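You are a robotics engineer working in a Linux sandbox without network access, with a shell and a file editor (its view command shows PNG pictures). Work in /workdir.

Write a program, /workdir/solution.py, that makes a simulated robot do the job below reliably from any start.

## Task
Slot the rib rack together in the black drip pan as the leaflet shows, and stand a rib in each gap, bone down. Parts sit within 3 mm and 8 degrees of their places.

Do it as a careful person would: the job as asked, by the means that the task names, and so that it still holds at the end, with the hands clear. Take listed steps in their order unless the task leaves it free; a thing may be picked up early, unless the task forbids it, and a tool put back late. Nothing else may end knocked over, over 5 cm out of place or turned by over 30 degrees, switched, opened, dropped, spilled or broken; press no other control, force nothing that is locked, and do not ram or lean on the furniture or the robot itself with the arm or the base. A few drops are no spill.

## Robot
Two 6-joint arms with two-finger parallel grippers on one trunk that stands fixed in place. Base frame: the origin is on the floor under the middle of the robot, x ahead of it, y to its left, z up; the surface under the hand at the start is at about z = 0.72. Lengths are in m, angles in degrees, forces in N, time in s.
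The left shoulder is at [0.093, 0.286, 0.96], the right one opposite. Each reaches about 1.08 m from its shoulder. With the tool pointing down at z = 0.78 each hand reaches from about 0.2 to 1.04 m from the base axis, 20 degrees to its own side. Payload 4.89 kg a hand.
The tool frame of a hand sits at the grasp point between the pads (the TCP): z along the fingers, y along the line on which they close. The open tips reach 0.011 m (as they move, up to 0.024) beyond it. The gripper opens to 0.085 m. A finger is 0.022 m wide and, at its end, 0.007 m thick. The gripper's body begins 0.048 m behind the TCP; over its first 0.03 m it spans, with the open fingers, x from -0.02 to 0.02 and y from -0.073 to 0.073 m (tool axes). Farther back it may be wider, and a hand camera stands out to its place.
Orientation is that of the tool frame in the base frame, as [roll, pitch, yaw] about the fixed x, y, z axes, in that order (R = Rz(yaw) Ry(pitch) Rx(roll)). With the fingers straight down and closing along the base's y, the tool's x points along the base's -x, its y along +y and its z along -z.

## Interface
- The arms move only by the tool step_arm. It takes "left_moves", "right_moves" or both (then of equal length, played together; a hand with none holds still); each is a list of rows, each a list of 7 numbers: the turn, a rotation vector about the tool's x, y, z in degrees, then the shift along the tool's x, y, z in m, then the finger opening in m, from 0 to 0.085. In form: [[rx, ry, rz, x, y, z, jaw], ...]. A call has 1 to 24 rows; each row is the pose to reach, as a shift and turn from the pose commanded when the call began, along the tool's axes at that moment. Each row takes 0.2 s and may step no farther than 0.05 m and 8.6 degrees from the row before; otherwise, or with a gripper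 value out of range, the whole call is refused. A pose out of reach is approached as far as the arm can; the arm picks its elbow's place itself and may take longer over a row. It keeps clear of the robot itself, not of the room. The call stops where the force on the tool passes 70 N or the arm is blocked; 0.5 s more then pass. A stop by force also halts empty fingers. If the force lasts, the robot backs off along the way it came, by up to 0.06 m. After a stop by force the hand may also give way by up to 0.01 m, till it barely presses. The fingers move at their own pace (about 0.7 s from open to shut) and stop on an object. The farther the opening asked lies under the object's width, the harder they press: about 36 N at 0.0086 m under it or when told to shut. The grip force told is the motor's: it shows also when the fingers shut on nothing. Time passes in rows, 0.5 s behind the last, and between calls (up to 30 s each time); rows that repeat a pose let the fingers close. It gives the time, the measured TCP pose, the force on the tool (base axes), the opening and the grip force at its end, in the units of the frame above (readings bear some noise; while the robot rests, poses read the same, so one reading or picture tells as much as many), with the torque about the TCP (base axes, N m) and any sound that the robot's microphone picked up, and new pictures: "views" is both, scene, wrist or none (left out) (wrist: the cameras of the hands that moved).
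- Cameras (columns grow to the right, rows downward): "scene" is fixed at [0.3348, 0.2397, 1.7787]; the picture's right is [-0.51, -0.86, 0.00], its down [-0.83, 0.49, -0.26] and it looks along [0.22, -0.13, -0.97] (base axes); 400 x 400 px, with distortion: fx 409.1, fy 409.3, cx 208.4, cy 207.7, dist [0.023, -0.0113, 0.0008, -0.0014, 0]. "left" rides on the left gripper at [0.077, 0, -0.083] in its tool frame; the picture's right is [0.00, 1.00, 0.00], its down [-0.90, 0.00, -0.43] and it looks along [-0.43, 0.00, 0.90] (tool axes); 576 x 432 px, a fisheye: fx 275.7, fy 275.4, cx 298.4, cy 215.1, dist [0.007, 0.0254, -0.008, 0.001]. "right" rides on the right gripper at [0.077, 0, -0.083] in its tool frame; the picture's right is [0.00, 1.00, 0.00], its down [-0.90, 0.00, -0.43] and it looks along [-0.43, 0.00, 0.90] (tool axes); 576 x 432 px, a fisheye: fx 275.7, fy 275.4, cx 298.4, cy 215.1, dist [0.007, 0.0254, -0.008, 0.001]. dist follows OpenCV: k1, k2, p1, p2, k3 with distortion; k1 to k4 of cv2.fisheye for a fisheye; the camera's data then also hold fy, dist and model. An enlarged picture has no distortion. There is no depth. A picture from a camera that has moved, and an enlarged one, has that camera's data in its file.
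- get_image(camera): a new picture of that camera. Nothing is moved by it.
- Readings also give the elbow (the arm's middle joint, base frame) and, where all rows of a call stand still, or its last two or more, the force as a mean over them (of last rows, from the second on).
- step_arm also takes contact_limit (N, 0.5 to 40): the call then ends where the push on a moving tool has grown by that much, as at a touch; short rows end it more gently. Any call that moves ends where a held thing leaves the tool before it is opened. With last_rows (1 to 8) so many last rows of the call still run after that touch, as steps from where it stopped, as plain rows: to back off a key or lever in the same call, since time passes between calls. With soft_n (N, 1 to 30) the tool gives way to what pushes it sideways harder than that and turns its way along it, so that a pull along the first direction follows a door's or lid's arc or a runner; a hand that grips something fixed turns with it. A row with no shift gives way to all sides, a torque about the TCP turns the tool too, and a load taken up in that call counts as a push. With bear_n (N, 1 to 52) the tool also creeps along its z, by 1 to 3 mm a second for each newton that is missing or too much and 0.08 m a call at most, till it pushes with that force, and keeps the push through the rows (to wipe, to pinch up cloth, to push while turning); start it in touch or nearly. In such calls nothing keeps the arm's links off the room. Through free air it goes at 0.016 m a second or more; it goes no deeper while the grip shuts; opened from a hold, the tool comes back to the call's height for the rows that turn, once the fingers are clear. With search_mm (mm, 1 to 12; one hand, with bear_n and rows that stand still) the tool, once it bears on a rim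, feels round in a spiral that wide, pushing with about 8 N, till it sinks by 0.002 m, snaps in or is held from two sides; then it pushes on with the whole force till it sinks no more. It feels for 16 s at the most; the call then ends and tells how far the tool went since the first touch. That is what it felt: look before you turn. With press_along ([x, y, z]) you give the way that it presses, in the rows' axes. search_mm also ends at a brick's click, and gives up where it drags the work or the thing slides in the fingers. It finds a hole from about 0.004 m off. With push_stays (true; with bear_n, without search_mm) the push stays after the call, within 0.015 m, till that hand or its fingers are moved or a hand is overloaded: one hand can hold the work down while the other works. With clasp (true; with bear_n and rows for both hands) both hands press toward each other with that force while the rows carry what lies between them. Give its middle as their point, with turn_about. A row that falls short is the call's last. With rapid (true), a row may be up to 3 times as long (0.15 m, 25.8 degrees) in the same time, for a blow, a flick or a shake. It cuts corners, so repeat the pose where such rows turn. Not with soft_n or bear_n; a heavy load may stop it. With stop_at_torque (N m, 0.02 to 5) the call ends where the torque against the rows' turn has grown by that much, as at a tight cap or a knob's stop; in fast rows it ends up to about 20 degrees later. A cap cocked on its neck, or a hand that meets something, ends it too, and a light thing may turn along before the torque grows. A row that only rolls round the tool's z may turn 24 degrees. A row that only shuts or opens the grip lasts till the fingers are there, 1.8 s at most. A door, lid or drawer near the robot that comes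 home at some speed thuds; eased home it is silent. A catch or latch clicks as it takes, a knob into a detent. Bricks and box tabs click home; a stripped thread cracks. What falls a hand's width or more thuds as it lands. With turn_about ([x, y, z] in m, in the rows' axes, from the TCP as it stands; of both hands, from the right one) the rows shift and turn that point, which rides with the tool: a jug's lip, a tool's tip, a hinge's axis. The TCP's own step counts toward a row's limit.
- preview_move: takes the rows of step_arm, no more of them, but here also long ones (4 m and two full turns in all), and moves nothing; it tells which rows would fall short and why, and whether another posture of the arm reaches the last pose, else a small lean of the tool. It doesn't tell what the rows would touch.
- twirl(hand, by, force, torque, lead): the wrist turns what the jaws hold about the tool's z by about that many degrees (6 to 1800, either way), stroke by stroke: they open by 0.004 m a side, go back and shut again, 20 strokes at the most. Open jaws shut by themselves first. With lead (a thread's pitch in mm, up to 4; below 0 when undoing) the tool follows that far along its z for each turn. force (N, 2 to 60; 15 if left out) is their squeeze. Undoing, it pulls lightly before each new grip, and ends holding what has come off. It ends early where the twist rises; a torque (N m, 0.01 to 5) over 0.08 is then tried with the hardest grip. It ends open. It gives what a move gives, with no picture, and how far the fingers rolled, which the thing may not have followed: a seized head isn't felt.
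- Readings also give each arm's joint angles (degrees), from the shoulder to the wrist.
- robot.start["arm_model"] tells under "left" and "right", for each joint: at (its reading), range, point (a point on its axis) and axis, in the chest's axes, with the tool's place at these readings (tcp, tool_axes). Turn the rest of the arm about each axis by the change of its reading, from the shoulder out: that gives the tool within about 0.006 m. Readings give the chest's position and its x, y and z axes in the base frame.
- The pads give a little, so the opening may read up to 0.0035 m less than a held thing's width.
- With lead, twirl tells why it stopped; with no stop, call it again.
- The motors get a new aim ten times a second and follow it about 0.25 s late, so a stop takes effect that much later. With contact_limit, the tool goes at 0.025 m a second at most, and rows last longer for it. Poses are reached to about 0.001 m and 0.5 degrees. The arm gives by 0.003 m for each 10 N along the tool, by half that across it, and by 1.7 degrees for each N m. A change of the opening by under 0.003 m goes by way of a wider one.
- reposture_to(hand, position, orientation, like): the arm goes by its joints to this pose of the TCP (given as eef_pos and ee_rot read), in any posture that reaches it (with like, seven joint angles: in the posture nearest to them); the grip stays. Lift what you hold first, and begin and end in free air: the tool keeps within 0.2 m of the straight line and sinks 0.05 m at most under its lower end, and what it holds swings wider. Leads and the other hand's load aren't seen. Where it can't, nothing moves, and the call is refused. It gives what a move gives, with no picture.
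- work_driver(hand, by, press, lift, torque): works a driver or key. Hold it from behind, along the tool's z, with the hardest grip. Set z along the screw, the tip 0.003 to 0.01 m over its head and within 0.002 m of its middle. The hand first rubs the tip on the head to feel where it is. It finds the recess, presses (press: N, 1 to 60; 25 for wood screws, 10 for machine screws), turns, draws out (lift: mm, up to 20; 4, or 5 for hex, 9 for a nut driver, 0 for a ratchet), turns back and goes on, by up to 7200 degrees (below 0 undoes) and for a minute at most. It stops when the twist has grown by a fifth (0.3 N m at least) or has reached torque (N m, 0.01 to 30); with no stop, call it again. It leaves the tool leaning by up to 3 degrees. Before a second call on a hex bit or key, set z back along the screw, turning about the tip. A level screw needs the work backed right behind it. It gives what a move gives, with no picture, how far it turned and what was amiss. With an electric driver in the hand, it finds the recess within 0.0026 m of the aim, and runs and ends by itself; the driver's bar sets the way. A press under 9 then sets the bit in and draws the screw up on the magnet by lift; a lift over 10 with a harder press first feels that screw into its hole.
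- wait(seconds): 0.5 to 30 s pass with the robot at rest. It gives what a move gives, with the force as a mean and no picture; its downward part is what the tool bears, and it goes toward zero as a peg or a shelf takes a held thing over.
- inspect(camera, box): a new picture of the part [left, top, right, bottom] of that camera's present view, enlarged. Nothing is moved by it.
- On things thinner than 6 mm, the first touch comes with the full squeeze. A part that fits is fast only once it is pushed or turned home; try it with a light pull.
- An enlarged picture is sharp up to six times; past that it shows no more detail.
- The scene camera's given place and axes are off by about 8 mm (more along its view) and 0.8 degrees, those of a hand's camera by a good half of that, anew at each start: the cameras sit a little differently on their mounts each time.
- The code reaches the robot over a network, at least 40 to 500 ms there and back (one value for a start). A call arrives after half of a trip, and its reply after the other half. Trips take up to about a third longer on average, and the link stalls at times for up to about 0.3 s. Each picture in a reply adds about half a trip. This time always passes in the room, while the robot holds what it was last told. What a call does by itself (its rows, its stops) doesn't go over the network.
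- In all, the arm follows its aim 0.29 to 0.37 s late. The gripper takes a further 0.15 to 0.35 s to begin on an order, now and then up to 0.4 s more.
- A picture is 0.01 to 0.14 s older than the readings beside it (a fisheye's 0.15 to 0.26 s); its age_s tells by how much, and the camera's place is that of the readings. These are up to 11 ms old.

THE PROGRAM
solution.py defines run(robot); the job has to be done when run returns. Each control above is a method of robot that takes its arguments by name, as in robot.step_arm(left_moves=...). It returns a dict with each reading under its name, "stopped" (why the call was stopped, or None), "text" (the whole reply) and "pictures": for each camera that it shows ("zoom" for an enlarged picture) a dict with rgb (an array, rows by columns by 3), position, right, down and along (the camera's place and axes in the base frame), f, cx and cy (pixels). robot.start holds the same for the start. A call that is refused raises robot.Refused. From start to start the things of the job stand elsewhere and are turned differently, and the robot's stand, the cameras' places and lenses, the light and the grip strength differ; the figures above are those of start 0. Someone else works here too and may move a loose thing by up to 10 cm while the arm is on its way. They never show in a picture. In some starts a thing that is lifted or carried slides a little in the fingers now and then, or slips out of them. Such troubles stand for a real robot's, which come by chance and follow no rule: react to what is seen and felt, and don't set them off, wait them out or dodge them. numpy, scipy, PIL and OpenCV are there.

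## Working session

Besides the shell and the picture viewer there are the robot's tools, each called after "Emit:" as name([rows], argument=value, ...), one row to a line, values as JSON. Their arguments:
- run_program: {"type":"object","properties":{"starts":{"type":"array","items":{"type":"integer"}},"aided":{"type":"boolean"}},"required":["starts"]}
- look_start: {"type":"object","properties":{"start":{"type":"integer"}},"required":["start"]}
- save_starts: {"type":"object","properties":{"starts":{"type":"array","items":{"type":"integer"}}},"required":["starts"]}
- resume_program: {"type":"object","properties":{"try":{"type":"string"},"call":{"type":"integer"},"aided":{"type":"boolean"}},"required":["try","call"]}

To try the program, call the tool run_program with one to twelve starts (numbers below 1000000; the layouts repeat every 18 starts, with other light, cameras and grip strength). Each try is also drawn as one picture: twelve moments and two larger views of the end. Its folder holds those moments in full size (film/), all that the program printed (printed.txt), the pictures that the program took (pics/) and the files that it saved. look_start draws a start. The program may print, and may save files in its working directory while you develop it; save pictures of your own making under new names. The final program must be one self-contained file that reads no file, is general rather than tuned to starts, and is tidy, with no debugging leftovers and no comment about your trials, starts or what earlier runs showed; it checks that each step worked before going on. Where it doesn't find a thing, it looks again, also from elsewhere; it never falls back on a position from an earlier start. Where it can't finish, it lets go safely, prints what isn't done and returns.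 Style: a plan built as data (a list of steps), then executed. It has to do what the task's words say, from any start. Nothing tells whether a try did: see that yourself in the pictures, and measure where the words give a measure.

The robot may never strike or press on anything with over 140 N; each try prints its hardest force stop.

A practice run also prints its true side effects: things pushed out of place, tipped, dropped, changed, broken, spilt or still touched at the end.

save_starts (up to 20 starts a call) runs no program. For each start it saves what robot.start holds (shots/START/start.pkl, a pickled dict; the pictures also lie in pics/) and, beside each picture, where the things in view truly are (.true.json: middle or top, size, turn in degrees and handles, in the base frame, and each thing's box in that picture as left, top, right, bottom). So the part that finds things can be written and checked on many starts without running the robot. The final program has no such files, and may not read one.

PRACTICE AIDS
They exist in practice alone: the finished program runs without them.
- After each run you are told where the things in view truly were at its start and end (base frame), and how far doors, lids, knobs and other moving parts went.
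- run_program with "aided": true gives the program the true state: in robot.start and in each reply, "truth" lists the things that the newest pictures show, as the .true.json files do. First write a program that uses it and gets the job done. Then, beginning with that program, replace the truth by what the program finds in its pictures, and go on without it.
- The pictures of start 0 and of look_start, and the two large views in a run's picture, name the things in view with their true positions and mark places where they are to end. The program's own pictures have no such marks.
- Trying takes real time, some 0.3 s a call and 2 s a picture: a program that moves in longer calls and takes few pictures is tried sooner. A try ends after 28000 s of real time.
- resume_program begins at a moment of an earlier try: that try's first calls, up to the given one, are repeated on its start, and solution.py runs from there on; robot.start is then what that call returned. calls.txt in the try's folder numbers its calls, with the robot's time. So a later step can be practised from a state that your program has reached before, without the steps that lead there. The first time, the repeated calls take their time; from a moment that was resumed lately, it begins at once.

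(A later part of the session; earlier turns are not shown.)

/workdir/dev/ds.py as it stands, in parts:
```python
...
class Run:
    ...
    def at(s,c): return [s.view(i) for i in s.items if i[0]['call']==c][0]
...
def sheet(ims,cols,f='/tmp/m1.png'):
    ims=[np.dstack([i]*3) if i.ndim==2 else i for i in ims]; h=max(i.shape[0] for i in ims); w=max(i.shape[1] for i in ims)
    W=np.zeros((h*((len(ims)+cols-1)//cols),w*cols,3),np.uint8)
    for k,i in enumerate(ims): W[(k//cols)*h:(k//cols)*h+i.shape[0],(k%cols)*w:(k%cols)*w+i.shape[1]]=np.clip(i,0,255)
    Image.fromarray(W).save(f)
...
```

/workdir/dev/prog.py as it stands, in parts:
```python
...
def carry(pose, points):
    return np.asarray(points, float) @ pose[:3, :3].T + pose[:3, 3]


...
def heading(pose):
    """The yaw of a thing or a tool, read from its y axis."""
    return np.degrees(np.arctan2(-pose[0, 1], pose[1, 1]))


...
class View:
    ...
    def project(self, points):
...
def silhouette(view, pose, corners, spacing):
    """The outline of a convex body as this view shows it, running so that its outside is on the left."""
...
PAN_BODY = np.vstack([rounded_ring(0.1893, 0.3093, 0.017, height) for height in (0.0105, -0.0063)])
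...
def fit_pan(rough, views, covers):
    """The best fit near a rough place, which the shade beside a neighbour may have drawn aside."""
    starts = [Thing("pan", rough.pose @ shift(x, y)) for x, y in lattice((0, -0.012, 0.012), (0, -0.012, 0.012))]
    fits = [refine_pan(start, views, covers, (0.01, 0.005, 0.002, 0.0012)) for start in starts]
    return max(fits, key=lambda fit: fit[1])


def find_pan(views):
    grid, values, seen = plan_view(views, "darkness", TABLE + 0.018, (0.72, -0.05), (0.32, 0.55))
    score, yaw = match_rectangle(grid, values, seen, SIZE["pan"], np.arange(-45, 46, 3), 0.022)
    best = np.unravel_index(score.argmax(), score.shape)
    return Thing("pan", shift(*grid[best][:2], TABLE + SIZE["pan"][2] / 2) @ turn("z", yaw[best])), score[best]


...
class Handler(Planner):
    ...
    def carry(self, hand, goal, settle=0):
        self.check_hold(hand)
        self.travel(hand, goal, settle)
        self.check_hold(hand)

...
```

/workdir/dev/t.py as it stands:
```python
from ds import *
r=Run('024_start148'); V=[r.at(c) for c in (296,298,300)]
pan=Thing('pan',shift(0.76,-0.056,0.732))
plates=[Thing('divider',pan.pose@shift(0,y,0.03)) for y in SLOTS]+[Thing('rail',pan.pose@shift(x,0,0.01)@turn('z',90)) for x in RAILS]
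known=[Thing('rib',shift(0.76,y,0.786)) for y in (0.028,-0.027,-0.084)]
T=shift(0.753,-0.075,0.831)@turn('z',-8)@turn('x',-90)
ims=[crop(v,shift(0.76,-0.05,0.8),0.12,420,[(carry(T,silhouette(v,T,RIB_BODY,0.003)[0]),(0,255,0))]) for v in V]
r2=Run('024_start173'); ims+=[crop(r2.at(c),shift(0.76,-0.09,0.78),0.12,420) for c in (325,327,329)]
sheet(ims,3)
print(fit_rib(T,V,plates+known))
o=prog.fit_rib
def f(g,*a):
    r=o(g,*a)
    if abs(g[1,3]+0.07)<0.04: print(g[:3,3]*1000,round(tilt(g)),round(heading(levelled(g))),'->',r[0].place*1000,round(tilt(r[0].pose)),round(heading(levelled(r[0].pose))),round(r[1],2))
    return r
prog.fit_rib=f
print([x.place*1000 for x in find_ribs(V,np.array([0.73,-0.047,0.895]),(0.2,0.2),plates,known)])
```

```bash
cd /workdir; cat src/65_job.py src/70_plan.py src/45_fallen.py
```

```text
# ---------------------------------------------------------------- the steps

TRIES = 10


class Job(Handler):
    def __init__(self, robot):
        super().__init__(robot)
        self.free_spots = []

    def fit_plate(self, step):
        for _ in range(TRIES):
            try:
                hand = self.fetch_plate(step)
                if hand and self.insert(hand, step):
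                    return
            except Dropped as drop:
                self.gather(step.part, drop.place)
        raise Trouble(f"a {step.part} could not be fitted")

    def plates_for(self, step):
        """The plates that may go to this seat, in the order of the stand; one that lies in the pan has to go first."""
        stock = sorted(self.stock, key=lambda plate: carry(inverse(self.stand.pose), plate.place) @ (0.1, 1, 0))
        plates = [plate for plate in stock + self.strays if plate.kind == step.part]
        return [plate for plate in plates if self.in_the_way(plate)] or plates

    def fetch_plate(self, step):
        """Takes the next plate that can be gripped, or else shifts one. Returns the hand that holds it, or None."""
        plates, seat = self.plates_for(step), self.seat(step)
        if not plates and self.vain_searches > 3:
            raise Trouble(f"a {step.part} is not to be found")
        for plate in plates:
            grip = self.plan_grip(plate, seat)
            if grip:
                hand = self.take(plate, grip)
                if not hand and not self.knows(plate):
                    self.gather(step.part, plate.place)
                return hand
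        plates.sort(key=lambda plate: plate in self.stock)
        push = next(filter(None, (self.plan_push(plate, seat) for plate in plates)), None)
        near = self.shove(push) if push else (plates or [self.stand])[0].place
        self.strays = [plate for plate in self.strays if np.linalg.norm(plate.place - near) > 0.15]
        self.gather(step.part, near)
        return None

    def insert(self, hand, step):
        """Slots the held plate in, lets go and feels for its top. Returns whether it sits where it belongs."""
        for width in (4, 7, 10):
            if self.work_in(hand, self.lower(hand, step), width) < ENTRY[step.part] - 0.004:
                break
            self.carry(hand, raised(hand.aim, 0.06))
            self.locate_pan([], hand)
        else:
            raise Trouble(f"a {step.part} does not go in")
        self.let_go(hand)
        if self.pan_dragged:
            hand.move(raised(hand.aim, 0.05))
            self.locate_pan([], hand)
        height = self.feel_height(hand, step)
        if height is None:
            self.gather(step.part, self.seat(step)[:3, 3])
        elif abs(height) > 0.0015:
            self.strays.append(Thing(step.part, raised(self.seat(step), height)))
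        else:
            self.rack.append(step)
        return step in self.rack

    def rib_in(self, step):
        """The rib that stands upright in this step's gap, or None."""
        for rib in self.ribs:
            along, across, over = np.abs(carry(inverse(self.seat(step)), rib.place))
            if along < 0.05 and across < 0.02 and over < 0.008 and tilt(rib.pose) < 10:
                return rib
        return None

    def sits_well(self, step, play):
        rib = self.rib_in(step)
        if rib is None:
            return False
        angle = apart(levelled(rib.pose), self.seat(step))[1]
        return np.linalg.norm((rib.place - self.seat(step)[:3, 3])[:2]) < play and min(angle, 180 - angle) < 4

    def stand_rib(self, step):
        for attempt in range(TRIES):
            if self.sits_well(step, 0.002 + 0.0002 * min(attempt, 4)):
                return
            rib = self.rib_in(step) or self.next_rib(step)
            grip = rib and self.plan_grip(rib, self.seat(step))
            try:
                if not grip:
                    self.gather_ribs(self.rearrange(rib, step) if rib else self.pan.place, attempt)
                elif not self.bring_rib(rib, grip, step) and not self.knows(rib):
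                    self.gather_ribs(rib.place, attempt)
            except Dropped as drop:
                self.gather_ribs(drop.place)
        raise Trouble("a rib could not be stood in its gap")

    def next_rib(self, step):
        """The loose rib that is easiest to take, or None; those that lie on the rack go first, from the top."""
        def effort(rib):
            grip = tilt(rib.pose) < 58 and self.plan_grip(rib, self.seat(step))
            return -rib.place[2] * self.in_the_way(rib), grip.cost if grip else 50 + tilt(rib.pose)

        standing = [self.rib_in(other) for other in gaps()]
        return min((rib for rib in self.ribs if rib not in standing), key=effort, default=None)

    def bring_rib(self, rib, grip, step):
        """Takes a rib and stands it in a gap, unless something lies there. Returns whether it was taken."""
        place, hand = rib.pose, self.take(rib, grip)
        if not hand:
            return False
        if place[2, 3] < TABLE + 0.04 and tilt(place) < 5:
            self.free_spots.append(place)
        goal = self.lower(hand, step)
        if hand.measured[2, 3] < goal[2, 3] + 0.02:
            self.centre(hand, goal)
            self.let_go(hand)
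            self.check_rib(hand, step)
        else:
            self.carry(hand, raised(hand.aim, 0.04))
            self.ribs.append(self.put_back(hand))
            self.gather_ribs(self.seat(step)[:3, 3], 1)
        return True

    def vacant_spots(self, but=None):
        """The places on the table where an earlier rib stood and nothing lies now."""
        others = self.things(but)
        return [spot for spot in self.free_spots if all(box_distance(spot[:3, 3], other) > 0.03 for other in others)]

    def put_back(self, hand):
        """Sets what a hand holds down on a vacant spot, or else where it came from. Returns that thing."""
        thing = hand.load
        spots = [spot @ turn("z", half) for spot in self.vacant_spots() for half in (0, 180)]
        spots = [spot for spot in spots if all(self.allows(hand, raised(spot @ hand.held, rise)) for rise in (0, 0.11))]
        self.set_down(hand, min(spots, key=lambda spot: abs(heading(spot @ hand.held)), default=thing.pose))
        return thing

    def rearrange(self, rib, step):
        """Moves a rib that cannot be taken straight to its gap. Returns where to look for it then.

        It is set down where an earlier one stood, tipped onto its side if it is upside down, or pushed along.
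        """
        others, upside_down = self.things(but=rib), tilt(rib.pose) > 130
        spots = self.vacant_spots(but=rib) + ([levelled(rib.pose)] if upside_down and not self.in_the_way(rib) else [])
        if upside_down:
            goals = [raised(spot, 0.004) @ turn("x", roll) for spot in spots for roll in (125, -125)]
            grip = cheapest(self.choose_grip(rib, goal, others, "stray rib", 180) for goal in goals)
        else:
            grip = tilt(rib.pose) < 20 and cheapest(self.choose_grip(rib, spot, others, "far rib") for spot in spots)
        if grip:
            if self.take(rib, grip):
                self.set_down(grip.hand, grip.goal)
            return rib.place
        push = self.plan_push(rib, self.seat(step))
        return self.shove(push) if push else rib.place

    def check_rib(self, hand, step):
        """Looks from straight above at the rib in a gap."""
        hand.jaw = 0.085
        self.travel(hand, self.within_reach(hand, raised(self.seat(step), 0.106) @ downward()))
        view = hand.look()
        self.forget(self.rib_in(step))
        self.check_pan(view)
        rib = Thing("rib", self.seat(step))
        if self.confirm(rib, [view]) is None:
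            self.gather_ribs(rib.place)
        else:
            self.ribs = [rib] + [other for other in self.ribs if box_distance(other.place, rib) > 0]

    def count_ribs(self, _step):
        """Looks at the ribs from nearby, and searches the table if any is missing."""
        studied = []
        for rib in list(self.ribs):
            if all(np.abs(rib.place - spot).max() > 0.11 for spot in studied):
                group = [other.place for other in self.ribs if np.abs(other.place - rib.place).max() < 0.22]
                middle = (np.min(group, axis=0) + np.max(group, axis=0)) / 2
                studied.append(np.clip(middle, rib.place - 0.11, rib.place + 0.11))
                self.locate_ribs(studied[-1])
        if len(self.ribs) < len(gaps()):
            self.gather_ribs(self.pan.place + (*SPOTS[0], 0), 1)

    def inspect(self, _step):
        """Looks over the ribs till all stand well, and sets right any that a later one has nudged."""
        for round_number in range(5):
            hand = self.nearer_hand(self.pan.place)
            for step in gaps():
                self.check_rib(hand, step)
            ends = self.view_from(hand, self.pan.place + 0.05 * UP, 0.25, heading(self.pan.pose), 28)
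            for rib in filter(None, map(self.rib_in, gaps())):
                if bone_evidence(rib.pose, [ends]) < -0.15:
                    rib.pose = rib.pose @ turn("x", 180)
            amiss = [step for step in gaps() if not self.sits_well(step, 0.0022 + 0.0002 * round_number)]
            if not amiss:
                return
            for step in amiss:
                self.stand_rib(step)
        raise Trouble("the ribs do not stay in the middle of their gaps")

    def withdraw(self, _step=None):
        """Puts back what a hand still holds, and parks the hands."""
        for hand in sorted(self.hands.values(), key=lambda hand: hand.parked):
            if hand.load:
                with suppress(Dropped):
                    self.put_back(hand)
            hand.jaw = 0.085 if hand.aim[2, 3] > CARRY_FOOT + 0.03 else hand.jaw
            hand.move(raised(hand.aim, max(CARRY_FOOT + 0.06 - hand.aim[2, 3], 0)))
            self.park(hand)
# ---------------------------------------------------------------- the plan

@dataclass(frozen=True)
class Step:
    """One step of the job: the method of Job that does it, and the part with its place in the pan."""

    name: str
    action: str
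    part: str = ""
    across: float = 0.0
    along: float = 0.0


PLAN = [
    Step("finding the pan, the plates and the ribs", "survey"),
    *[Step(f"rail {n} in its clips", "fit_plate", "rail", across=across)
      for n, across in enumerate((0.035, -0.035), 1)],
    *[Step(f"divider {n} across the rails", "fit_plate", "divider", along=along)
      for n, along in enumerate((0.11, 0.055, 0.0, -0.055, -0.11), 1)],
    Step("a close look at the ribs", "count_ribs"),
    *[Step(f"a rib in gap {n}", "stand_rib", "rib", along=along)
      for n, along in enumerate((0.0825, 0.0275, -0.0275, -0.0825), 1)],
    Step("the last look at the ribs", "inspect"),
    Step("hands clear", "withdraw"),
]


def run(robot):
    job = Job(robot)
    for number, step in enumerate(PLAN):
        try:
            getattr(job, step.action)(step)
        except (Trouble, robot.Refused) as reason:
            print(f"Stopped: {reason}. Not done: {'; '.join(left.name for left in PLAN[number:])}.")
            with suppress(Trouble, robot.Refused):
                job.withdraw()
            return
# ---------------------------------------------------------------- plates that have fallen

def plate_corners(kind):
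    half, _, top = np.array(SIZE[kind]) / 2
    cut = CHAMFER[kind]
    one_end = np.array([(half, 0, -top), (half, 0, top - cut - 1e-4), (half - cut, 0, top)])
    return np.vstack([one_end, one_end[::-1] * [-1, 1, 1]])


@cache
def plate_lines(kind, spacing):
    """Points and directions on a plate's long sides, its ends and its slots, and last on its bare face."""
    ring, (length, _, height) = plate_corners(kind), SIZE[kind]
    slots, mouth = (SLOTS, height / 2) if kind == "rail" else (RAILS, -height / 2)
    walls = [lattice(np.r_[slots - 0.002, slots + 0.002], [0], [mouth - np.sign(mouth) * depth]) for depth in (0.004, 0.012)]
    face = lattice(length * np.linspace(-0.36, 0.36, 8), [0], mouth * np.linspace(-0.7, 0.1, 4))
    sides = [along_lines(ring[[k]], ring[[(k + 1) % 6]], spacing * length / 0.09) for k in (2, 5)]
    ends = [along_lines(ring[k:k + 2], ring[k + 1:k + 3], spacing * height / 0.06) for k in (0, 3)]
    return [*sides, *ends, along_lines(*walls, spacing), (face, np.resize(np.eye(3)[[0, 2, 0]], face.shape))]


def placed(lines, poses):
    """A model's points and directions in the room, for each of its poses."""
    turned = poses[:, :3, :3].transpose(0, 2, 1)
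    return lines[0] @ turned + poses[:, None, :3, 3], lines[1] @ turned


def edge_share(points, directions, views, covers=(), normals=None):
    """For each row of points, how much of it lies on edges in the pictures that show its face."""
    total, count = 0.4, 1.0
    for view in views:
        strength, weight = view.edges(points, directions)
        weight = weight * ~hidden(view, points.reshape(-1, 3), covers).reshape(weight.shape)
        if normals is not None:
            weight = weight * ramp(np.abs((unit(view.eye - points) * normals[:, None]).sum(axis=-1)), 0.1, 0.4)
        total, count = total + (strength * weight).mean(axis=-1), count + weight.mean(axis=-1)
    return total / count


def outline_scores(kind, poses, views, covers=(), spacing=0.009):
    """For each pose of a plate, how well all parts of its outline lie on edges while none crosses its face."""
    *parts, face = (edge_share(*placed(lines, poses), views, covers, poses[:, :3, 1] if number > 1 else None)
                    for number, lines in enumerate(plate_lines(kind, spacing)))
    return np.prod(parts, axis=0) ** (1 / len(parts)) - 0.5 * face


def straight_edges(view, centre, half):
    """The long straight edges of a picture, each as two points on a level plane."""
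    cell = 0.0008
    xs, ys = (c + np.arange(-half, half, cell) for c in centre[:2])
    grid = np.stack([*np.meshgrid(xs, ys), np.full((len(ys), len(xs)), TABLE + 0.05)], axis=-1)
    ends = [np.zeros((0, 2, 2))]
    for channel in np.moveaxis(view.sample(view.shade, grid), 2, 0)[::2]:
        found = cv2.createLineSegmentDetector(scale=0.6).detect(np.uint8(np.clip(105 * channel - 337, 0, 255)))[0]
        ends += [] if found is None else [found.reshape(-1, 2, 2)]
    ends = grid[0, 0] + cell * np.pad(np.vstack(ends), [(0, 0), (0, 0), (0, 1)])
    long = np.linalg.norm(ends[:, 1] - ends[:, 0], axis=1) > 0.035
    return ends[long & (view.sample(view.open_area, ends.mean(axis=1)) > 0.5)]


def level_lines(views, centre, half):
    """The nearly level lines in the room on which edges of several pictures agree, the clearest first."""
    edges = [straight_edges(view, centre, half) for view in views]
    found, sources = [np.zeros((0, 2, 3))], []
    for i, j in combinations(range(len(views)), 2):
        eye, rays, theirs = views[i].eye, edges[i] - views[i].eye, edges[j] - views[j].eye
        normals = unit(np.cross(theirs[:, 0], theirs[:, 1]))
        with np.errstate(all="ignore"):
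            depths = (normals @ (views[j].eye - eye))[:, None, None] / np.einsum("nk,mek->nme", normals, rays)
            lines = eye + rays * depths[..., None]
            likely = ((np.abs(lines[..., 2] - TABLE - 0.055) < 0.06).all(axis=-1)
                      & (np.abs(unit(lines[..., 1, :] - lines[..., 0, :])[..., 2]) < 0.35)
                      & (np.linalg.norm(lines.mean(axis=2) - edges[j].mean(axis=1)[:, None], axis=-1) < 0.09))
        found.append(lines[likely])
        sources += [{(j, n), (i, m)} for n, m in np.argwhere(likely)]
    lines = np.vstack(found)
    spans = lines[:, 1:] - lines[:, :1]
    scores = edge_share(lines[:, :1] + np.linspace(0, 1, 10)[:, None] * spans, unit(spans), views)
    scores -= 0.3 * np.abs(unit(spans)[:, 0, 2])
    kept, used = np.zeros((0, 2, 3)), set()
    for k in np.argsort(-scores)[:(scores > 0.4).sum()]:
        if not used & sources[k]:
            used |= sources[k]
            aside = np.linalg.norm(np.cross(lines[k] - kept[:, :1], unit(kept[:, 1:] - kept[:, :1])), axis=-1)
            if not ((aside.max(axis=1) < 0.003) & (np.linalg.norm((lines[k] - kept).mean(axis=1), axis=1) < 0.03)).any():
                kept = np.vstack([kept, lines[None, k]])
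    return kept[:200]


def refine_fallen(plate, views, covers, freedom):
    """Fits a plate to its whole outline. Returns its pose and how well that outline shows."""
    body = np.vstack([plate_corners(plate.kind) + (0, side, 0) for side in (-0.0012, 0.0012)])

    def response(view, rows, scale):
        return np.linalg.norm(step_across(pixel_values(view.shade, rows)), axis=-1) / 0.3

    pose = fit_outline(plate, views, lambda view, pose: silhouette(view, pose, body, 0.003), response, freedom,
                       (0.004, 0.0025, 0.0015), covers)[0]
    return pose, outline_scores(plate.kind, pose[None], views, covers, 0.004)[0]


def settle_lean(plate, views, covers):
    """The plate with its lean put right: by its outline if only its upper edge was fitted, and flat if nearly so."""
    if tilt(plate.pose) < 15:
        top, rolls = shift(z=plate.size[2] / 2), np.arange(-32, 33, 4)
        poses = np.array([plate.pose @ top @ turn("x", roll) @ inverse(top) for roll in rolls])
        return plate.at(poses[(outline_scores(plate.kind, poses, views, covers, 0.004) + 0.1 * (rolls == 0)).argmax()])
    if abs(tilt(plate.pose) - 90) > 8:
        return plate
    flat = plate.at(plate.pose @ turn("x", np.degrees(np.arctan(plate.pose[2, 2] / plate.pose[2, 1]))))
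    return plate.at(refine_fallen(flat, views, covers, np.multiply(FREE, (1, 1, 1, 0, 1, 1)))[0])


def bedded(plate, things):
    """A flat plate, lowered onto what bears it if it seems to hover just over that."""
    points = carry(plate.pose, plate.size * lattice(np.linspace(-0.36, 0.36, 15), [0], (-0.3, 0, 0.3)))
    gap = min(points[:, 2].min() - TABLE, *(box_distance(points, thing).min() for thing in things)) - plate.size[1] / 2
    return plate.at(raised(plate.pose, -gap)) if abs(tilt(plate.pose) - 90) < 8 and 0 < gap < 0.003 else plate


def plates_along(kind, line, views):
    """The likeliest poses of a plate that has a long side on this line, with rough scores."""
    length, _, height = SIZE[kind]
    way, play = unit(line[1] - line[0]), max(length - np.linalg.norm(line[1] - line[0]), 0) / 2 + 0.006
    axis = (shift(*line.mean(axis=0)) @ turn("z", np.degrees(np.arctan2(way[1], way[0])))
            @ turn("y", -np.degrees(np.arcsin(way[2]))))
    slides = np.array([shift(along) for along in np.arange(-play, play, 0.002)])
    guesses = []
    for side in (1, -1):
        poses = np.array([axis @ turn("x", roll) @ shift(z=-side * height / 2) for roll in range(-112, 113, 4)])
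        poses = poses[(poses[:, 2, 3] - np.abs(poses[:, 2, 2]) * height / 2 > TABLE - 0.004) & (poses[:, 2, 2] < 0.96)]
        if len(poses):
            far_side = edge_share(*placed(plate_lines(kind, 0.012)[side > 0], poses), views)
            for pose in poses[np.argsort(-far_side)[:3]]:
                scores = outline_scores(kind, pose @ slides, views, spacing=0.014)
                guesses.append((scores.max(), pose @ slides[scores.argmax()]))
    if line[:, 2].min() > TABLE + height:
        rounds = (((1, 0.003, 5), (2, 0.006, 5), (5, 0.02, 3)), ((0, play, len(slides)),),
                  ((1, 0.001, 3), (2, 0.003, 5), (4, 0.03, 3), (5, 0.01, 3)))
        pose, score = search_pose(axis @ shift(z=-height / 2),
                                  lambda poses: edge_scores(kind, poses, views, spacing=0.005), rounds)
        guesses.append((score - 0.28, pose))
    return guesses


def same_place(a, b):
    along, across, over = np.abs(carry(inverse(a), b[:3, 3]))
    return along < 0.015 and across < 0.005 and over < 0.008 and a[:3, 2] @ b[:3, 2] > 0.95


def overlaps(plate, others):
    """Whether a good part of a plate lies where other plates are."""
    return sum((box_distance(body_points(plate), other) < 0.003).mean() for other in others) > 0.6


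def rate_fallen(plate, views, covers):
    """A plate fitted by its outline, and its score; if it stands, by its upper edge, which is more easily mistaken."""
    stands = tilt(plate.pose) < 15
    pose, score = refine_plate(plate, views) if stands else refine_fallen(plate, views, covers, FREE)
    return plate.at(pose), score - 0.28 * stands


def find_fallen(kind, views, centre, covers):
    """The plate that shows most clearly near a centre apart from the known things, however it lies, and its score."""
    plates = [thing for thing in covers if thing.kind in CHAMFER]
    guesses = [guess for line in level_lines(views, centre, 0.18)
               if all(box_distance(line, plate).max() > 0.003 for plate in plates)
               for guess in plates_along(kind, line, views)]
    tried = []
    for _, guess in sorted(guesses, key=lambda guess: -guess[0]):
        if len(tried) < 20 and not any(same_place(guess, other) for other in tried):
            tried.append(guess)
    fits = [rate_fallen(Thing(kind, guess), views, covers) for guess in tried]
    return max((fit for fit in fits if not overlaps(fit[0], plates)), key=lambda fit: fit[1], default=(None, 0.0))
```

```bash
cd /workdir; cat dev/lg.py dev/ds.py dev/spy.py dev/build.py; ls runs | tail -15; ls runs/026_start175 runs/026_start175/pics | head -80
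```

```text
import pickle,sys,glob,numpy as np
np.set_printoptions(suppress=True,precision=4,linewidth=200)
def L(d): return pickle.load(open(glob.glob(f'/workdir/runs/{d}*')[0]+'/log.pkl','rb'))
def side(e): return 'left' if 'left_moves' in e.get('kw',{}) or e.get('kw',{}).get('camera')=='left' else 'right'
if __name__=='__main__':
    log=L(sys.argv[1]); a,b=(int(sys.argv[2]),int(sys.argv[3])) if len(sys.argv)>3 else (0,-1)
    kind=sys.argv[4] if len(sys.argv)>4 else None; last={}
    for e in log:
        if 'note' in e:
            n=e['note']
            if n[0]=='crash': n=(n[0],n[1][-120:].replace('\n',' '))
            if b<0 or a<=e['call']<=b: print(e['call'],round(e['clock']),*[(np.round(x[:3,3],4) if getattr(x,'shape',0)==(4,4) else round(float(x),4) if isinstance(x,float) else x) for x in n][:6])
            continue
        if e['notes'] or (e.get('stopped') and 'as much as' not in e['stopped']): print('  !!',e['call'],e.get('clock'),[s for s in e['stack'] if s not in('play','move','g','call','_slipping')][:3],e['notes'],(e.get('stopped') or '')[:90])
        if a<=e['call']<=b:
            s=side(e); st=[x for x in e['stack'] if x not in('play','move','g','call','_slipping','run')][:2]
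            if s+'_eef_pos' in e: print(e['call'],e['clock'],s[0],*st,e[s+'_eef_pos'],e[s+'_ee_rot'],'w',e[s+'_width'],'F',e[s+'_force'],'STOP' if e['stopped'] else '',end=' ')
            else: print(e['call'],'pic',s[0],*st,end=' ')
            if kind:
                now={tuple(t['centre'])+(t['yaw'],t['tilt']) for t in e['truth'] if kind in t['name']}
                print(*[x for x in now if x not in last],end=''); last.update(dict.fromkeys(now))
            print()
import sys,os,json,glob,pickle,importlib,time
sys.path.insert(0,'/workdir/dev')
import subprocess
parts=[open(f).read().rstrip('\n') for f in sorted(glob.glob('/workdir/src/[0-9]*.py'))]
open('/workdir/dev/prog.py','w').write('\n\n\n'.join(parts)+'\n')
from prog import *
import prog
from PIL import Image
np.set_printoptions(suppress=True,precision=2,linewidth=200)
K={'long slotted rail':'rail','divider plate':'divider','rubbed beef rib':'rib','black drip pan':'pan','grooved plate stand':'stand'}
class H:
    def __init__(s,side): s.side=side; s.mount=np.eye(4); s.load=None
def things(T):
    out=[]
    for t in T:
        if t['name'] not in K: continue
        k=K[t['name']]; x=Thing(k,shift(*t['centre'])@turn('z',(t['yaw']+(90 if k in('pan','stand') else 0)+90)%180-90)); x.tilt=t['tilt']; out.append(x)
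    return out
class Run:
    def __init__(s,name,cal=True):
        s.dir=glob.glob(f'/workdir/runs/{name}')[0] if not name.startswith('/') else name; s.name=os.path.basename(s.dir)
        s.log=pickle.load(open(s.dir+'/log.pkl','rb')); s.hands={k:H(k) for k in('left','right')}; s.items=[]; last=None
        for e in s.log:
            if 'note' in e: continue
            if 'left_eef_pos' in e: last=e
            for p in e['pics']:
                side=p if p!='zoom' else e['kw']['camera']
                if side in s.hands: s.items.append((e,last,p,side))
        s.files={}
        for p in('left','right','zoom'):
            fs=sorted(glob.glob(f'{s.dir}/pics/*_{p}.png'),key=lambda f:int(os.path.basename(f).split('_')[0])); its=[i for i in s.items if i[2]==p]
            if len(fs)!=len(its): print('count',s.name,p,len(fs),len(its))
            for f,i in zip(fs,its): s.files[i[0]['call'],p]=f[:-4]
        s.items=[i for i in s.items if (i[0]['call'],i[2]) in s.files]
        f=s.dir+'/mount.pkl'
        if cal and os.path.exists(f):
            for k,m in pickle.load(open(f,'rb')).items(): s.hands[k].mount=m
    def view(s,item):
        e,last,p,side=item; f=s.files[e['call'],p]
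        d=json.load(open(f+'.json')); d['rgb']=np.array(Image.open(f+'.png').convert('RGB'))
        T=shift(*last[side+'_eef_pos']); T[:3,:3]=Rotation.from_euler('xyz',last[side+'_ee_rot'],degrees=True).as_matrix()
        v=View(s.hands[side],d,T,last[side+'_width']); v.call=e['call']; v.truth=things(e['truth']); v.stack=e['stack']; v.run=s
        v.get=lambda k:[t for t in v.truth if t.kind==k]
        return v
    def views(s,*words,no=()): return [s.view(i) for i in s.items if all(w in i[0]['stack'] for w in words) and not any(w in i[0]['stack'] for w in no)]
    def start(s): return [s.view(i) for i in s.items if i[0]['call']==0]
    def at(s,c): return [s.view(i) for i in s.items if i[0]['call']==c][0]
def runs(*pats,**k): return [Run(d,**k) for p in (pats or ('013_*','014_*')) for d in sorted(glob.glob('/workdir/runs/'+p)) if os.path.exists(d+'/log.pkl')]
def sheet(ims,cols,f='/tmp/m1.png'):
    ims=[np.dstack([i]*3) if i.ndim==2 else i for i in ims]; h=max(i.shape[0] for i in ims); w=max(i.shape[1] for i in ims)
    W=np.zeros((h*((len(ims)+cols-1)//cols),w*cols,3),np.uint8)
    for k,i in enumerate(ims): W[(k//cols)*h:(k//cols)*h+i.shape[0],(k%cols)*w:(k%cols)*w+i.shape[1]]=np.clip(i,0,255)
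    Image.fromarray(W).save(f)
def shot(i):
    from reach import truth
    st=pickle.load(open(f'/workdir/shots/{i}/start.pkl','rb')); out=[]
    for side in('left','right'):
        T=shift(*st[side+'_eef_pos']); T[:3,:3]=Rotation.from_euler('xyz',st[side+'_ee_rot'],degrees=True).as_matrix()
        v=View(H(side),st['pictures'][side],T,0.085); v.truth=things([t for t in truth(i) if 'centre' in t]); v.get=lambda k,v=v:[t for t in v.truth if t.kind==k]; out.append(v)
    return out
def crop(v,pose,half=0.095,n=420,lines=(),img=None):
    c=pose[:3,3]; z=unit(c-v.eye); x=unit(pose[:3,0]-z*(z@pose[:3,0])); y=np.cross(z,x); g=np.linspace(-half,half,n)
    W=c+g[None,:,None]*x+g[:,None,None]*y
    im=np.ascontiguousarray(np.clip(v.sample(v.rgb if img is None else img,W),0,255).astype(np.uint8))
    if im.ndim==2: im=np.dstack([im]*3)
    for P,col in lines:
        r=P-v.eye; r=r/(r@z)[:,None]*np.linalg.norm(c-v.eye)+v.eye-c
        for a,b in zip(r@x,r@y): cv2.circle(im,(int(round((a+half)/2/half*(n-1))),int(round((b+half)/2/half*(n-1)))),1,col,-1)
    return im
# ---- dev only: logging proxy
import pickle as _pk, sys as _sys, traceback as _tb
_K={'long slotted rail':'rail','divider plate':'divider','rubbed beef rib':'rib','black drip pan':'pan','grooved plate stand':'stand'}
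class _Spy:
    log=[]; truth=[]; clock=0; n=0
    def __init__(s,r): s._r=r; s.start=r.start; s.Refused=r.Refused; s._keep('start',{},r.start)
    def _keep(s,name,kw,o):
        _Spy.clock=o.get('clock',_Spy.clock); _Spy.truth=[t for t in o.get('truth',[]) if t['name'] in _K]
        f=_sys._getframe(2); st=[]
        while f is not None and len(st)<14: st.append(f.f_code.co_name); f=f.f_back
        d={k:v for k,v in o.items() if k not in('pictures','truth','arm_model','text')}
        d.update(call=_Spy.n,name=name,stack=st,truth=[{k:v for k,v in t.items() if k!='box'} for t in _Spy.truth],pics=list(o.get('pictures',{})),kw={k:(v if 'moves' not in k else (len(v),v[-1])) for k,v in kw.items()})
        d['notes']=[l for l in o.get('text','').split('\n') if any(w in l for w in('leant','sound','left the','short','reach','heard'))]
        if 'bear_n' in kw: d['text']=o.get('text','')
        _Spy.log.append(d); _Spy.n+=1
    def __getattr__(s,name):
        def call(**kw):
            o=getattr(s._r,name)(**kw); s._keep(name,kw,o); return o
        return call
def _note(*a): _Spy.log.append(dict(note=a,clock=_Spy.clock,call=_Spy.n-1))
def _watch(owner,name,show):
    f=getattr(owner,name) if owner else globals()[name]
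    def g(*a,**k):
        try: r=f(*a,**k)
        except Exception as e: _note(name,'raised',repr(e)); raise
        _note(name,*show(r,*a)); return r
    if owner: setattr(owner,name,g)
    else: globals()[name]=g
_run=run
def run(robot):
    try: _run(_Spy(robot))
    except Exception: _note('crash',_tb.format_exc()); print(_tb.format_exc()[-200:])
    finally: _pk.dump(_Spy.log,open('log.pkl','wb'))
_watch(Handler,'lower',lambda r,s,h,st:(st.name,r.copy(),h.measured[:3,3]-r[:3,3]))
_watch(Handler,'work_in',lambda r,s,h,g,w:(w,r))
_watch(Handler,'feel_height',lambda r,s,h,st:(st.name,r))
_watch(Handler,'take',lambda r,s,t,g:(t.kind,g.hand.side,r and r.side,t.pose.copy(),g.cost,g.local.copy()))
_watch(Handler,'shove',lambda r,s,p:(p.thing.pose.copy(),p.hand.side,p.stroke,p.cost))
_watch(Handler,'close_on',lambda r,s,t,g:(t.kind,g.hand.side,r,g.hand.width,g.hand.force,g.hand.held))
_watch(Handler,'hand_over',lambda r,s,h,g:(h.side,g.goal.copy()))
_watch(Watcher,'gather',lambda r,s,k,p:(k,s.missing(k),len(s.strays)))
_watch(None,'find_fallen',lambda r,*a:(r[0] and r[0].pose.copy(),r[0] and f'{tilt(r[0].pose):.0f}/{r[1]:.2f}'))
_watch(Handler,'set_down',lambda r,s,h,p:(p.copy(),))
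_watch(Watcher,'confirm',lambda r,s,t,v:(t.kind,r,t.pose.copy()))
_watch(Watcher,'locate_pan',lambda r,s,*a:(s.pan.pose.copy(),))
_watch(Watcher,'check_pan',lambda r,s,*a:(s.pan.pose.copy(),))
_watch(Watcher,'locate_plates',lambda r,s,*a:(s.stand.pose.copy(),''.join(p.kind[0] for p in s.stock)))
_watch(Watcher,'locate_ribs',lambda r,s,*a:(len(s.ribs),[(*np.round(x.place,3).tolist(),round(tilt(x.pose))) for x in s.ribs]))
_watch(Watcher,'survey',lambda r,s,*a:(len(s.ribs),s.leaflet and s.leaflet.pose.copy()))
_watch(None,'calibrate',lambda r,v:(len(r),_pk.dump({x.hand.side:x.hand.mount for x in v},open('mount.pkl','wb'))))
import sys,glob
parts=[open(f).read().rstrip('\n') for f in sorted(glob.glob('/workdir/src/[0-9]*.py'))]
src='\n\n\n'.join(parts)+'\n'
open('/workdir/dev/prog.py','w').write(src)
for extra in sys.argv[1:]: src+='\n\n'+open(f'/workdir/dev/{extra}.py').read()
open('/workdir/solution.py','w').write(src)
compile(src,'solution','exec'); print(len(src.split('\n')),'lines')
025_start179
025_start180
025_start181
025_start182
025_start183
026_start148
026_start153
026_start175
026_start176
026_start182
026_start184
026_start185
026_start186
026_start187
026_start188
runs/026_start175:
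calls.txt
film
film.png
log.pkl
mount.pkl
pics
printed.txt
solution.py

runs/026_start175/pics:
000_left.json
000_left.png
000_right.json
000_right.png
000_scene.json
000_scene.png
003_right.json
003_right.png
006_right.json
006_right.png
008_right.json
008_right.png
011_right.json
011_right.png
013_right.json
013_right.png
016_right.json
016_right.png
020_left.json
020_left.png
022_left.json
022_left.png
025_left.json
025_left.png
027_left.json
027_left.png
030_left.json
030_left.png
032_left.json
032_left.png
037_right.json
037_right.png
039_right.json
039_right.png
041_right.json
041_right.png
044_right.json
044_right.png
046_right.json
046_right.png
048_right.json
048_right.png
060_right.json
060_right.png
063_right.json
063_right.png
065_right.json
065_right.png
068_right.json
068_right.png
070_right.json
070_right.png
072_right.json
072_right.png
075_right.json
075_right.png
077_right.json
077_right.png
079_right.json
079_right.png
082_right.json
082_right.png
084_right.json
084_right.png
087_right.json
087_right.png
090_right.json
090_right.png
092_right.json
```

```bash
cd /workdir/dev; python3 lg.py 026_start175 115 150 | cut -c1-260
```

```text
  !! 45 102.1 ['go', 'travel', 'carry'] ['heard: thud'] 
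115 249.4 r go travel [0.675, -0.1049, 0.8816] [-180.0, 0.0, -90.1] w 0.0027 F [-0.2, 0.2, -1.7]  
116 pic r look lower 
117 253.7 r go travel [0.7053, -0.1057, 0.9696] [-179.9, 0.0, -179.9] w 0.0027 F [-0.6, 0.2, -1.4]  
118 pic r look view_from 
119 256.2 r go travel [0.5943, -0.1543, 0.9695] [164.3, 26.8, 172.5] w 0.0027 F [-0.6, 0.2, -2.4]  
120 pic r look view_from 
121 259.1 r go travel [0.672, -0.0165, 0.9697] [-158.0, 7.7, -176.9] w 0.0027 F [-0.3, 0.3, -2.2]  
122 pic r look view_from 
123 263.2 r go travel [0.6802, -0.1406, 0.9699] [-179.9, 10.3, -130.1] w 0.0027 F [-0.8, 0.0, -2.3]  
124 pic r look view_from 
125 267.9 r go travel [0.6809, -0.0696, 0.97] [179.8, 9.7, 129.9] w 0.0027 F [-0.4, -0.1, -1.8]  
126 pic r look view_from 
127 271.2 r go travel [0.5873, -0.063, 0.9702] [-166.3, 29.2, -173.4] w 0.0027 F [-0.6, 0.2, -1.6]  
128 pic r look view_from 
129 274.9 r go travel [0.7335, -0.1834, 0.9701] [160.0, -0.1, -159.8] w 0.0027 F [0.0, 0.6, -2.4]  
130 pic r look view_from 
131 277.8 r go travel [0.633, -0.1061, 0.9698] [179.8, 18.1, 179.9] w 0.0027 F [-1.1, 0.3, -2.7]  
132 pic r look view_from 
133 280.7 r go travel [0.7349, -0.0523, 0.9698] [-165.9, 0.2, 150.2] w 0.0027 F [-0.4, -0.1, -2.0]  
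134 pic r look view_from 
135 284.2 r go travel [0.7049, -0.1047, 0.9703] [180.0, 0.1, 180.0] w 0.0027 F [0.9, 0.8, -2.6]  
136 pic r look view_from 
137 286.7 r go travel [0.5945, -0.1545, 0.9691] [164.3, 26.8, 172.6] w 0.0027 F [0.1, 0.0, -2.6]  
138 pic r look view_from 
139 289.6 r go travel [0.6722, -0.0171, 0.9703] [-157.9, 7.6, -176.9] w 0.0027 F [0.0, -0.2, -2.2]  
140 pic r look view_from 
140 290 locate_pan raised Trouble('the pan is not to be seen')
140 290 check_pan raised Trouble('the pan is not to be seen')
140 290 lower raised Trouble('the pan is not to be seen')
141 292.4 r go travel [0.7611, 0.1379, 0.8808] [-179.9, -0.2, -172.0] w 0.0027 F [0.0, 1.4, -2.7]  
142 293.7 r go travel [0.761, 0.1388, 0.8038] [-179.9, -0.1, -171.9] w 0.0027 F [0.1, 0.3, -3.3]  
143 295.8 r set_down put_back [0.7615, 0.1387, 0.7881] [-179.9, -0.1, -172.0] w 0.0027 F [-0.2, -0.4, -1.7] STOP 
144 297.4 r set_jaw let_go [0.7616, 0.1386, 0.7883] [-179.9, -0.1, -172.0] w 0.012 F [-0.4, -0.5, 0.4]  
145 299.1 r let_go set_down [0.7607, 0.1377, 0.8238] [-179.9, -0.1, -172.0] w 0.012 F [-0.4, -0.1, 0.5]  
146 300.3 r set_down put_back [0.761, 0.1376, 0.8746] [-179.9, -0.1, -172.0] w 0.012 F [-0.4, 0.9, -0.1]  
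146 300 set_down [0.7611 0.1385 0.746 ]
147 302.1 r withdraw _run [0.7614, 0.1376, 0.8952] [-180.0, 0.0, -172.0] w 0.0855 F [-0.5, -0.5, -0.1]  
148 307.0 r go park [0.4222, -0.5509, 1.0486] [179.7, 0.0, -179.8] w 0.0855 F [-0.9, -0.2, 0.5]  
149 309.0 l withdraw _run [0.3604, 0.3798, 1.0516] [179.8, 0.0, 179.9] w 0.0854 F [0.4, 0.5, 0.5]  
```

```bash
cd /workdir/dev; export OMP_NUM_THREADS=1 OPENBLAS_NUM_THREADS=1; python3 lg.py 026_start175 0 115 pan | grep -E "pan|\(0\." | cut -c1-220 | head -20; cat > /tmp/a.py <<'E'
from ds import *
r=Run('026_start175')
vs=[r.at(c) for c in (116,118,120,122,124,126)]
ims=[]
for v in vs:
    im=v.rgb.copy(); p=v.get('pan')
    if p:
        pts,_=silhouette(v,p[0].pose,PAN_BODY,0.01)
        for x,y in v.project(carry(p[0].pose,pts)): cv2.circle(im,(int(x),int(y)),1,(0,255,0),-1)
    ims.append(im)
sheet(ims,3)
for cs in ((118,120,122),(124,126,128),(130,132,134),(136,138,140)):
    vs=[r.at(c) for c in cs]
    pan,score=find_pan(vs); tp=vs[0].get('pan')[0]
    pose,share,count=fit_pan(pan,vs,[])
    print(cs,score,pan.place,heading(pan.pose),'fit',pose[:3,3]*1000,heading(pose),share,count,'true',tp.place*1000,heading(tp.pose))
E
PYTHONPATH=. python3 /tmp/a.py
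```

```text
0 0.0 r <module> _run_code [0.6662, -0.2872, 0.9651] [-180.0, 0.0, -180.0] w 0.0851 F [0.7, -0.3, 0.0]  (0.71, -0.107, 0.732, -90.0, 0)
26 50 locate_pan [ 0.7102 -0.1058  0.732 ]
58 122 locate_pan [ 0.7102 -0.1049  0.732 ]
93 205 check_pan [ 0.7103 -0.1048  0.732 ]Traceback (most recent call last):
  File "/tmp/a.py", line 1, in <module>
    from ds import *
  File "/workdir/dev/ds.py", line 6, in <module>
    from prog import *
  File "/workdir/dev/prog.py", line 12, in <module>
    import cv2
ModuleNotFoundError: No module named 'cv2'
```

View /tmp/m1.png

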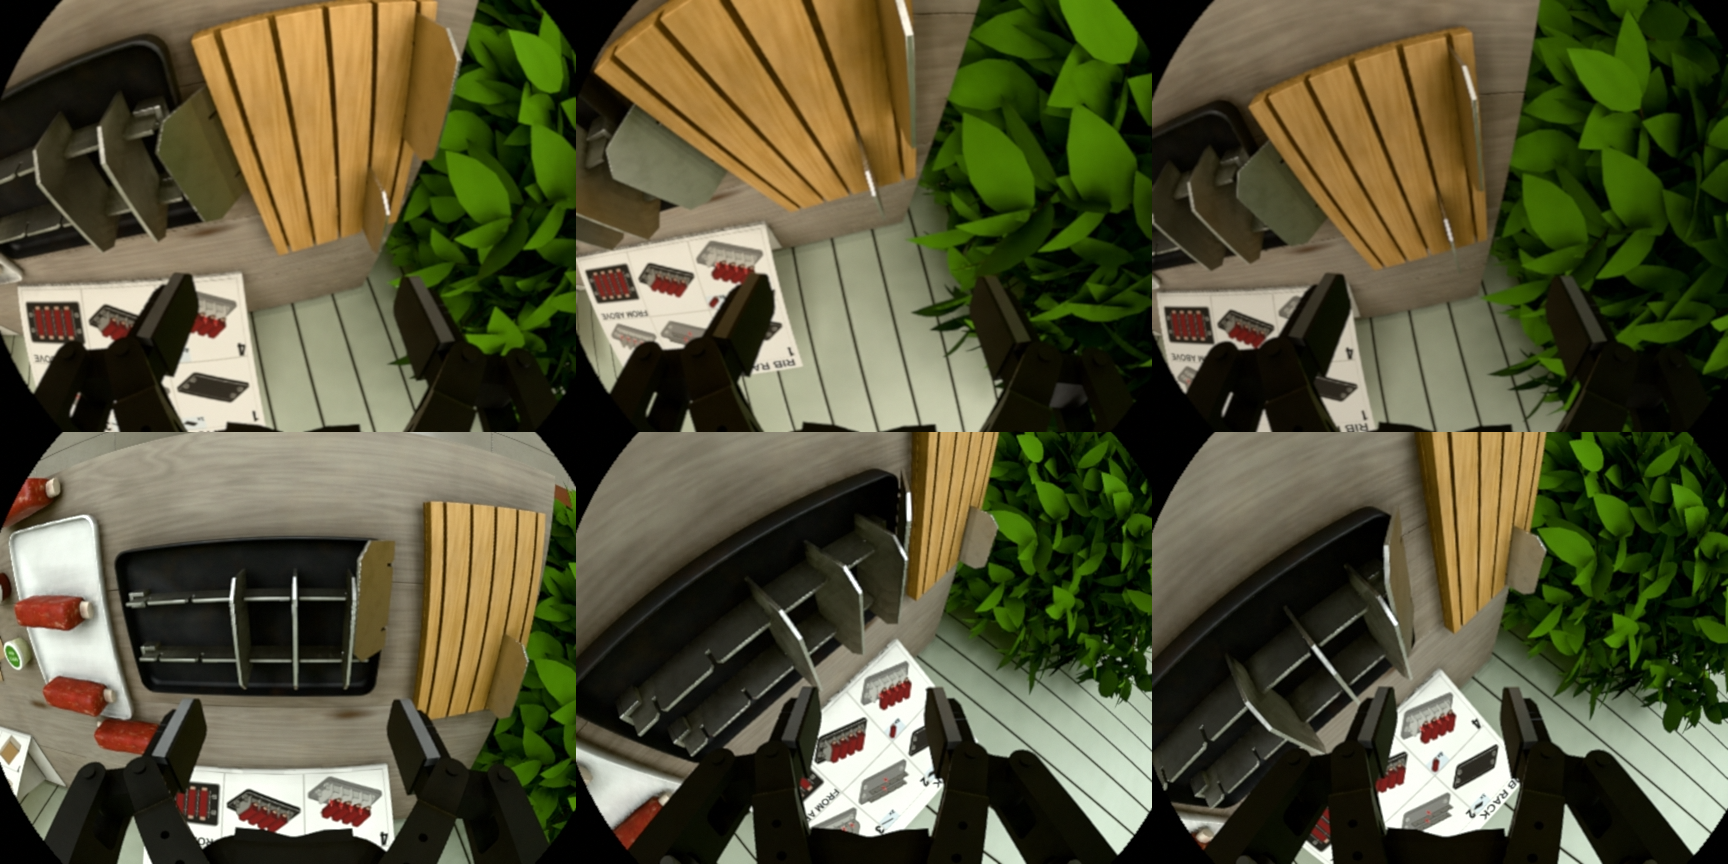

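```bash
cd /workdir/dev; export OMP_NUM_THREADS=1 OPENBLAS_NUM_THREADS=1; cp /tmp/a.py t.py; python3 t.py
```

```text
(118, 120, 122) 0.8524525 [ 0.71 -0.11  0.73] -0.0 fit [ 710.4  -107.19  732.  ] 0.05499091587257339 0.6199460916442049 460 true [ 710. -107.  732.] -0.0
(124, 126, 128) 0.8442193 [ 0.71 -0.11  0.73] -0.0 fit [ 710.59 -105.36  732.  ] -0.08446414836844593 0.5891016200294551 400 true [ 710. -107.  732.] -0.0
(130, 132, 134) 0.86463344 [ 0.71 -0.11  0.73] -0.0 fit [ 710.83 -106.45  732.  ] 0.0629306544846621 0.590782122905028 423 true [ 710. -107.  732.] -0.0
(136, 138, 140) 0.8536043 [ 0.71 -0.11  0.73] -0.0 fit [ 710.78 -106.83  732.  ] -0.009476132105788685 0.5606469002695418 416 true [ 710. -107.  732.] -0.0
```

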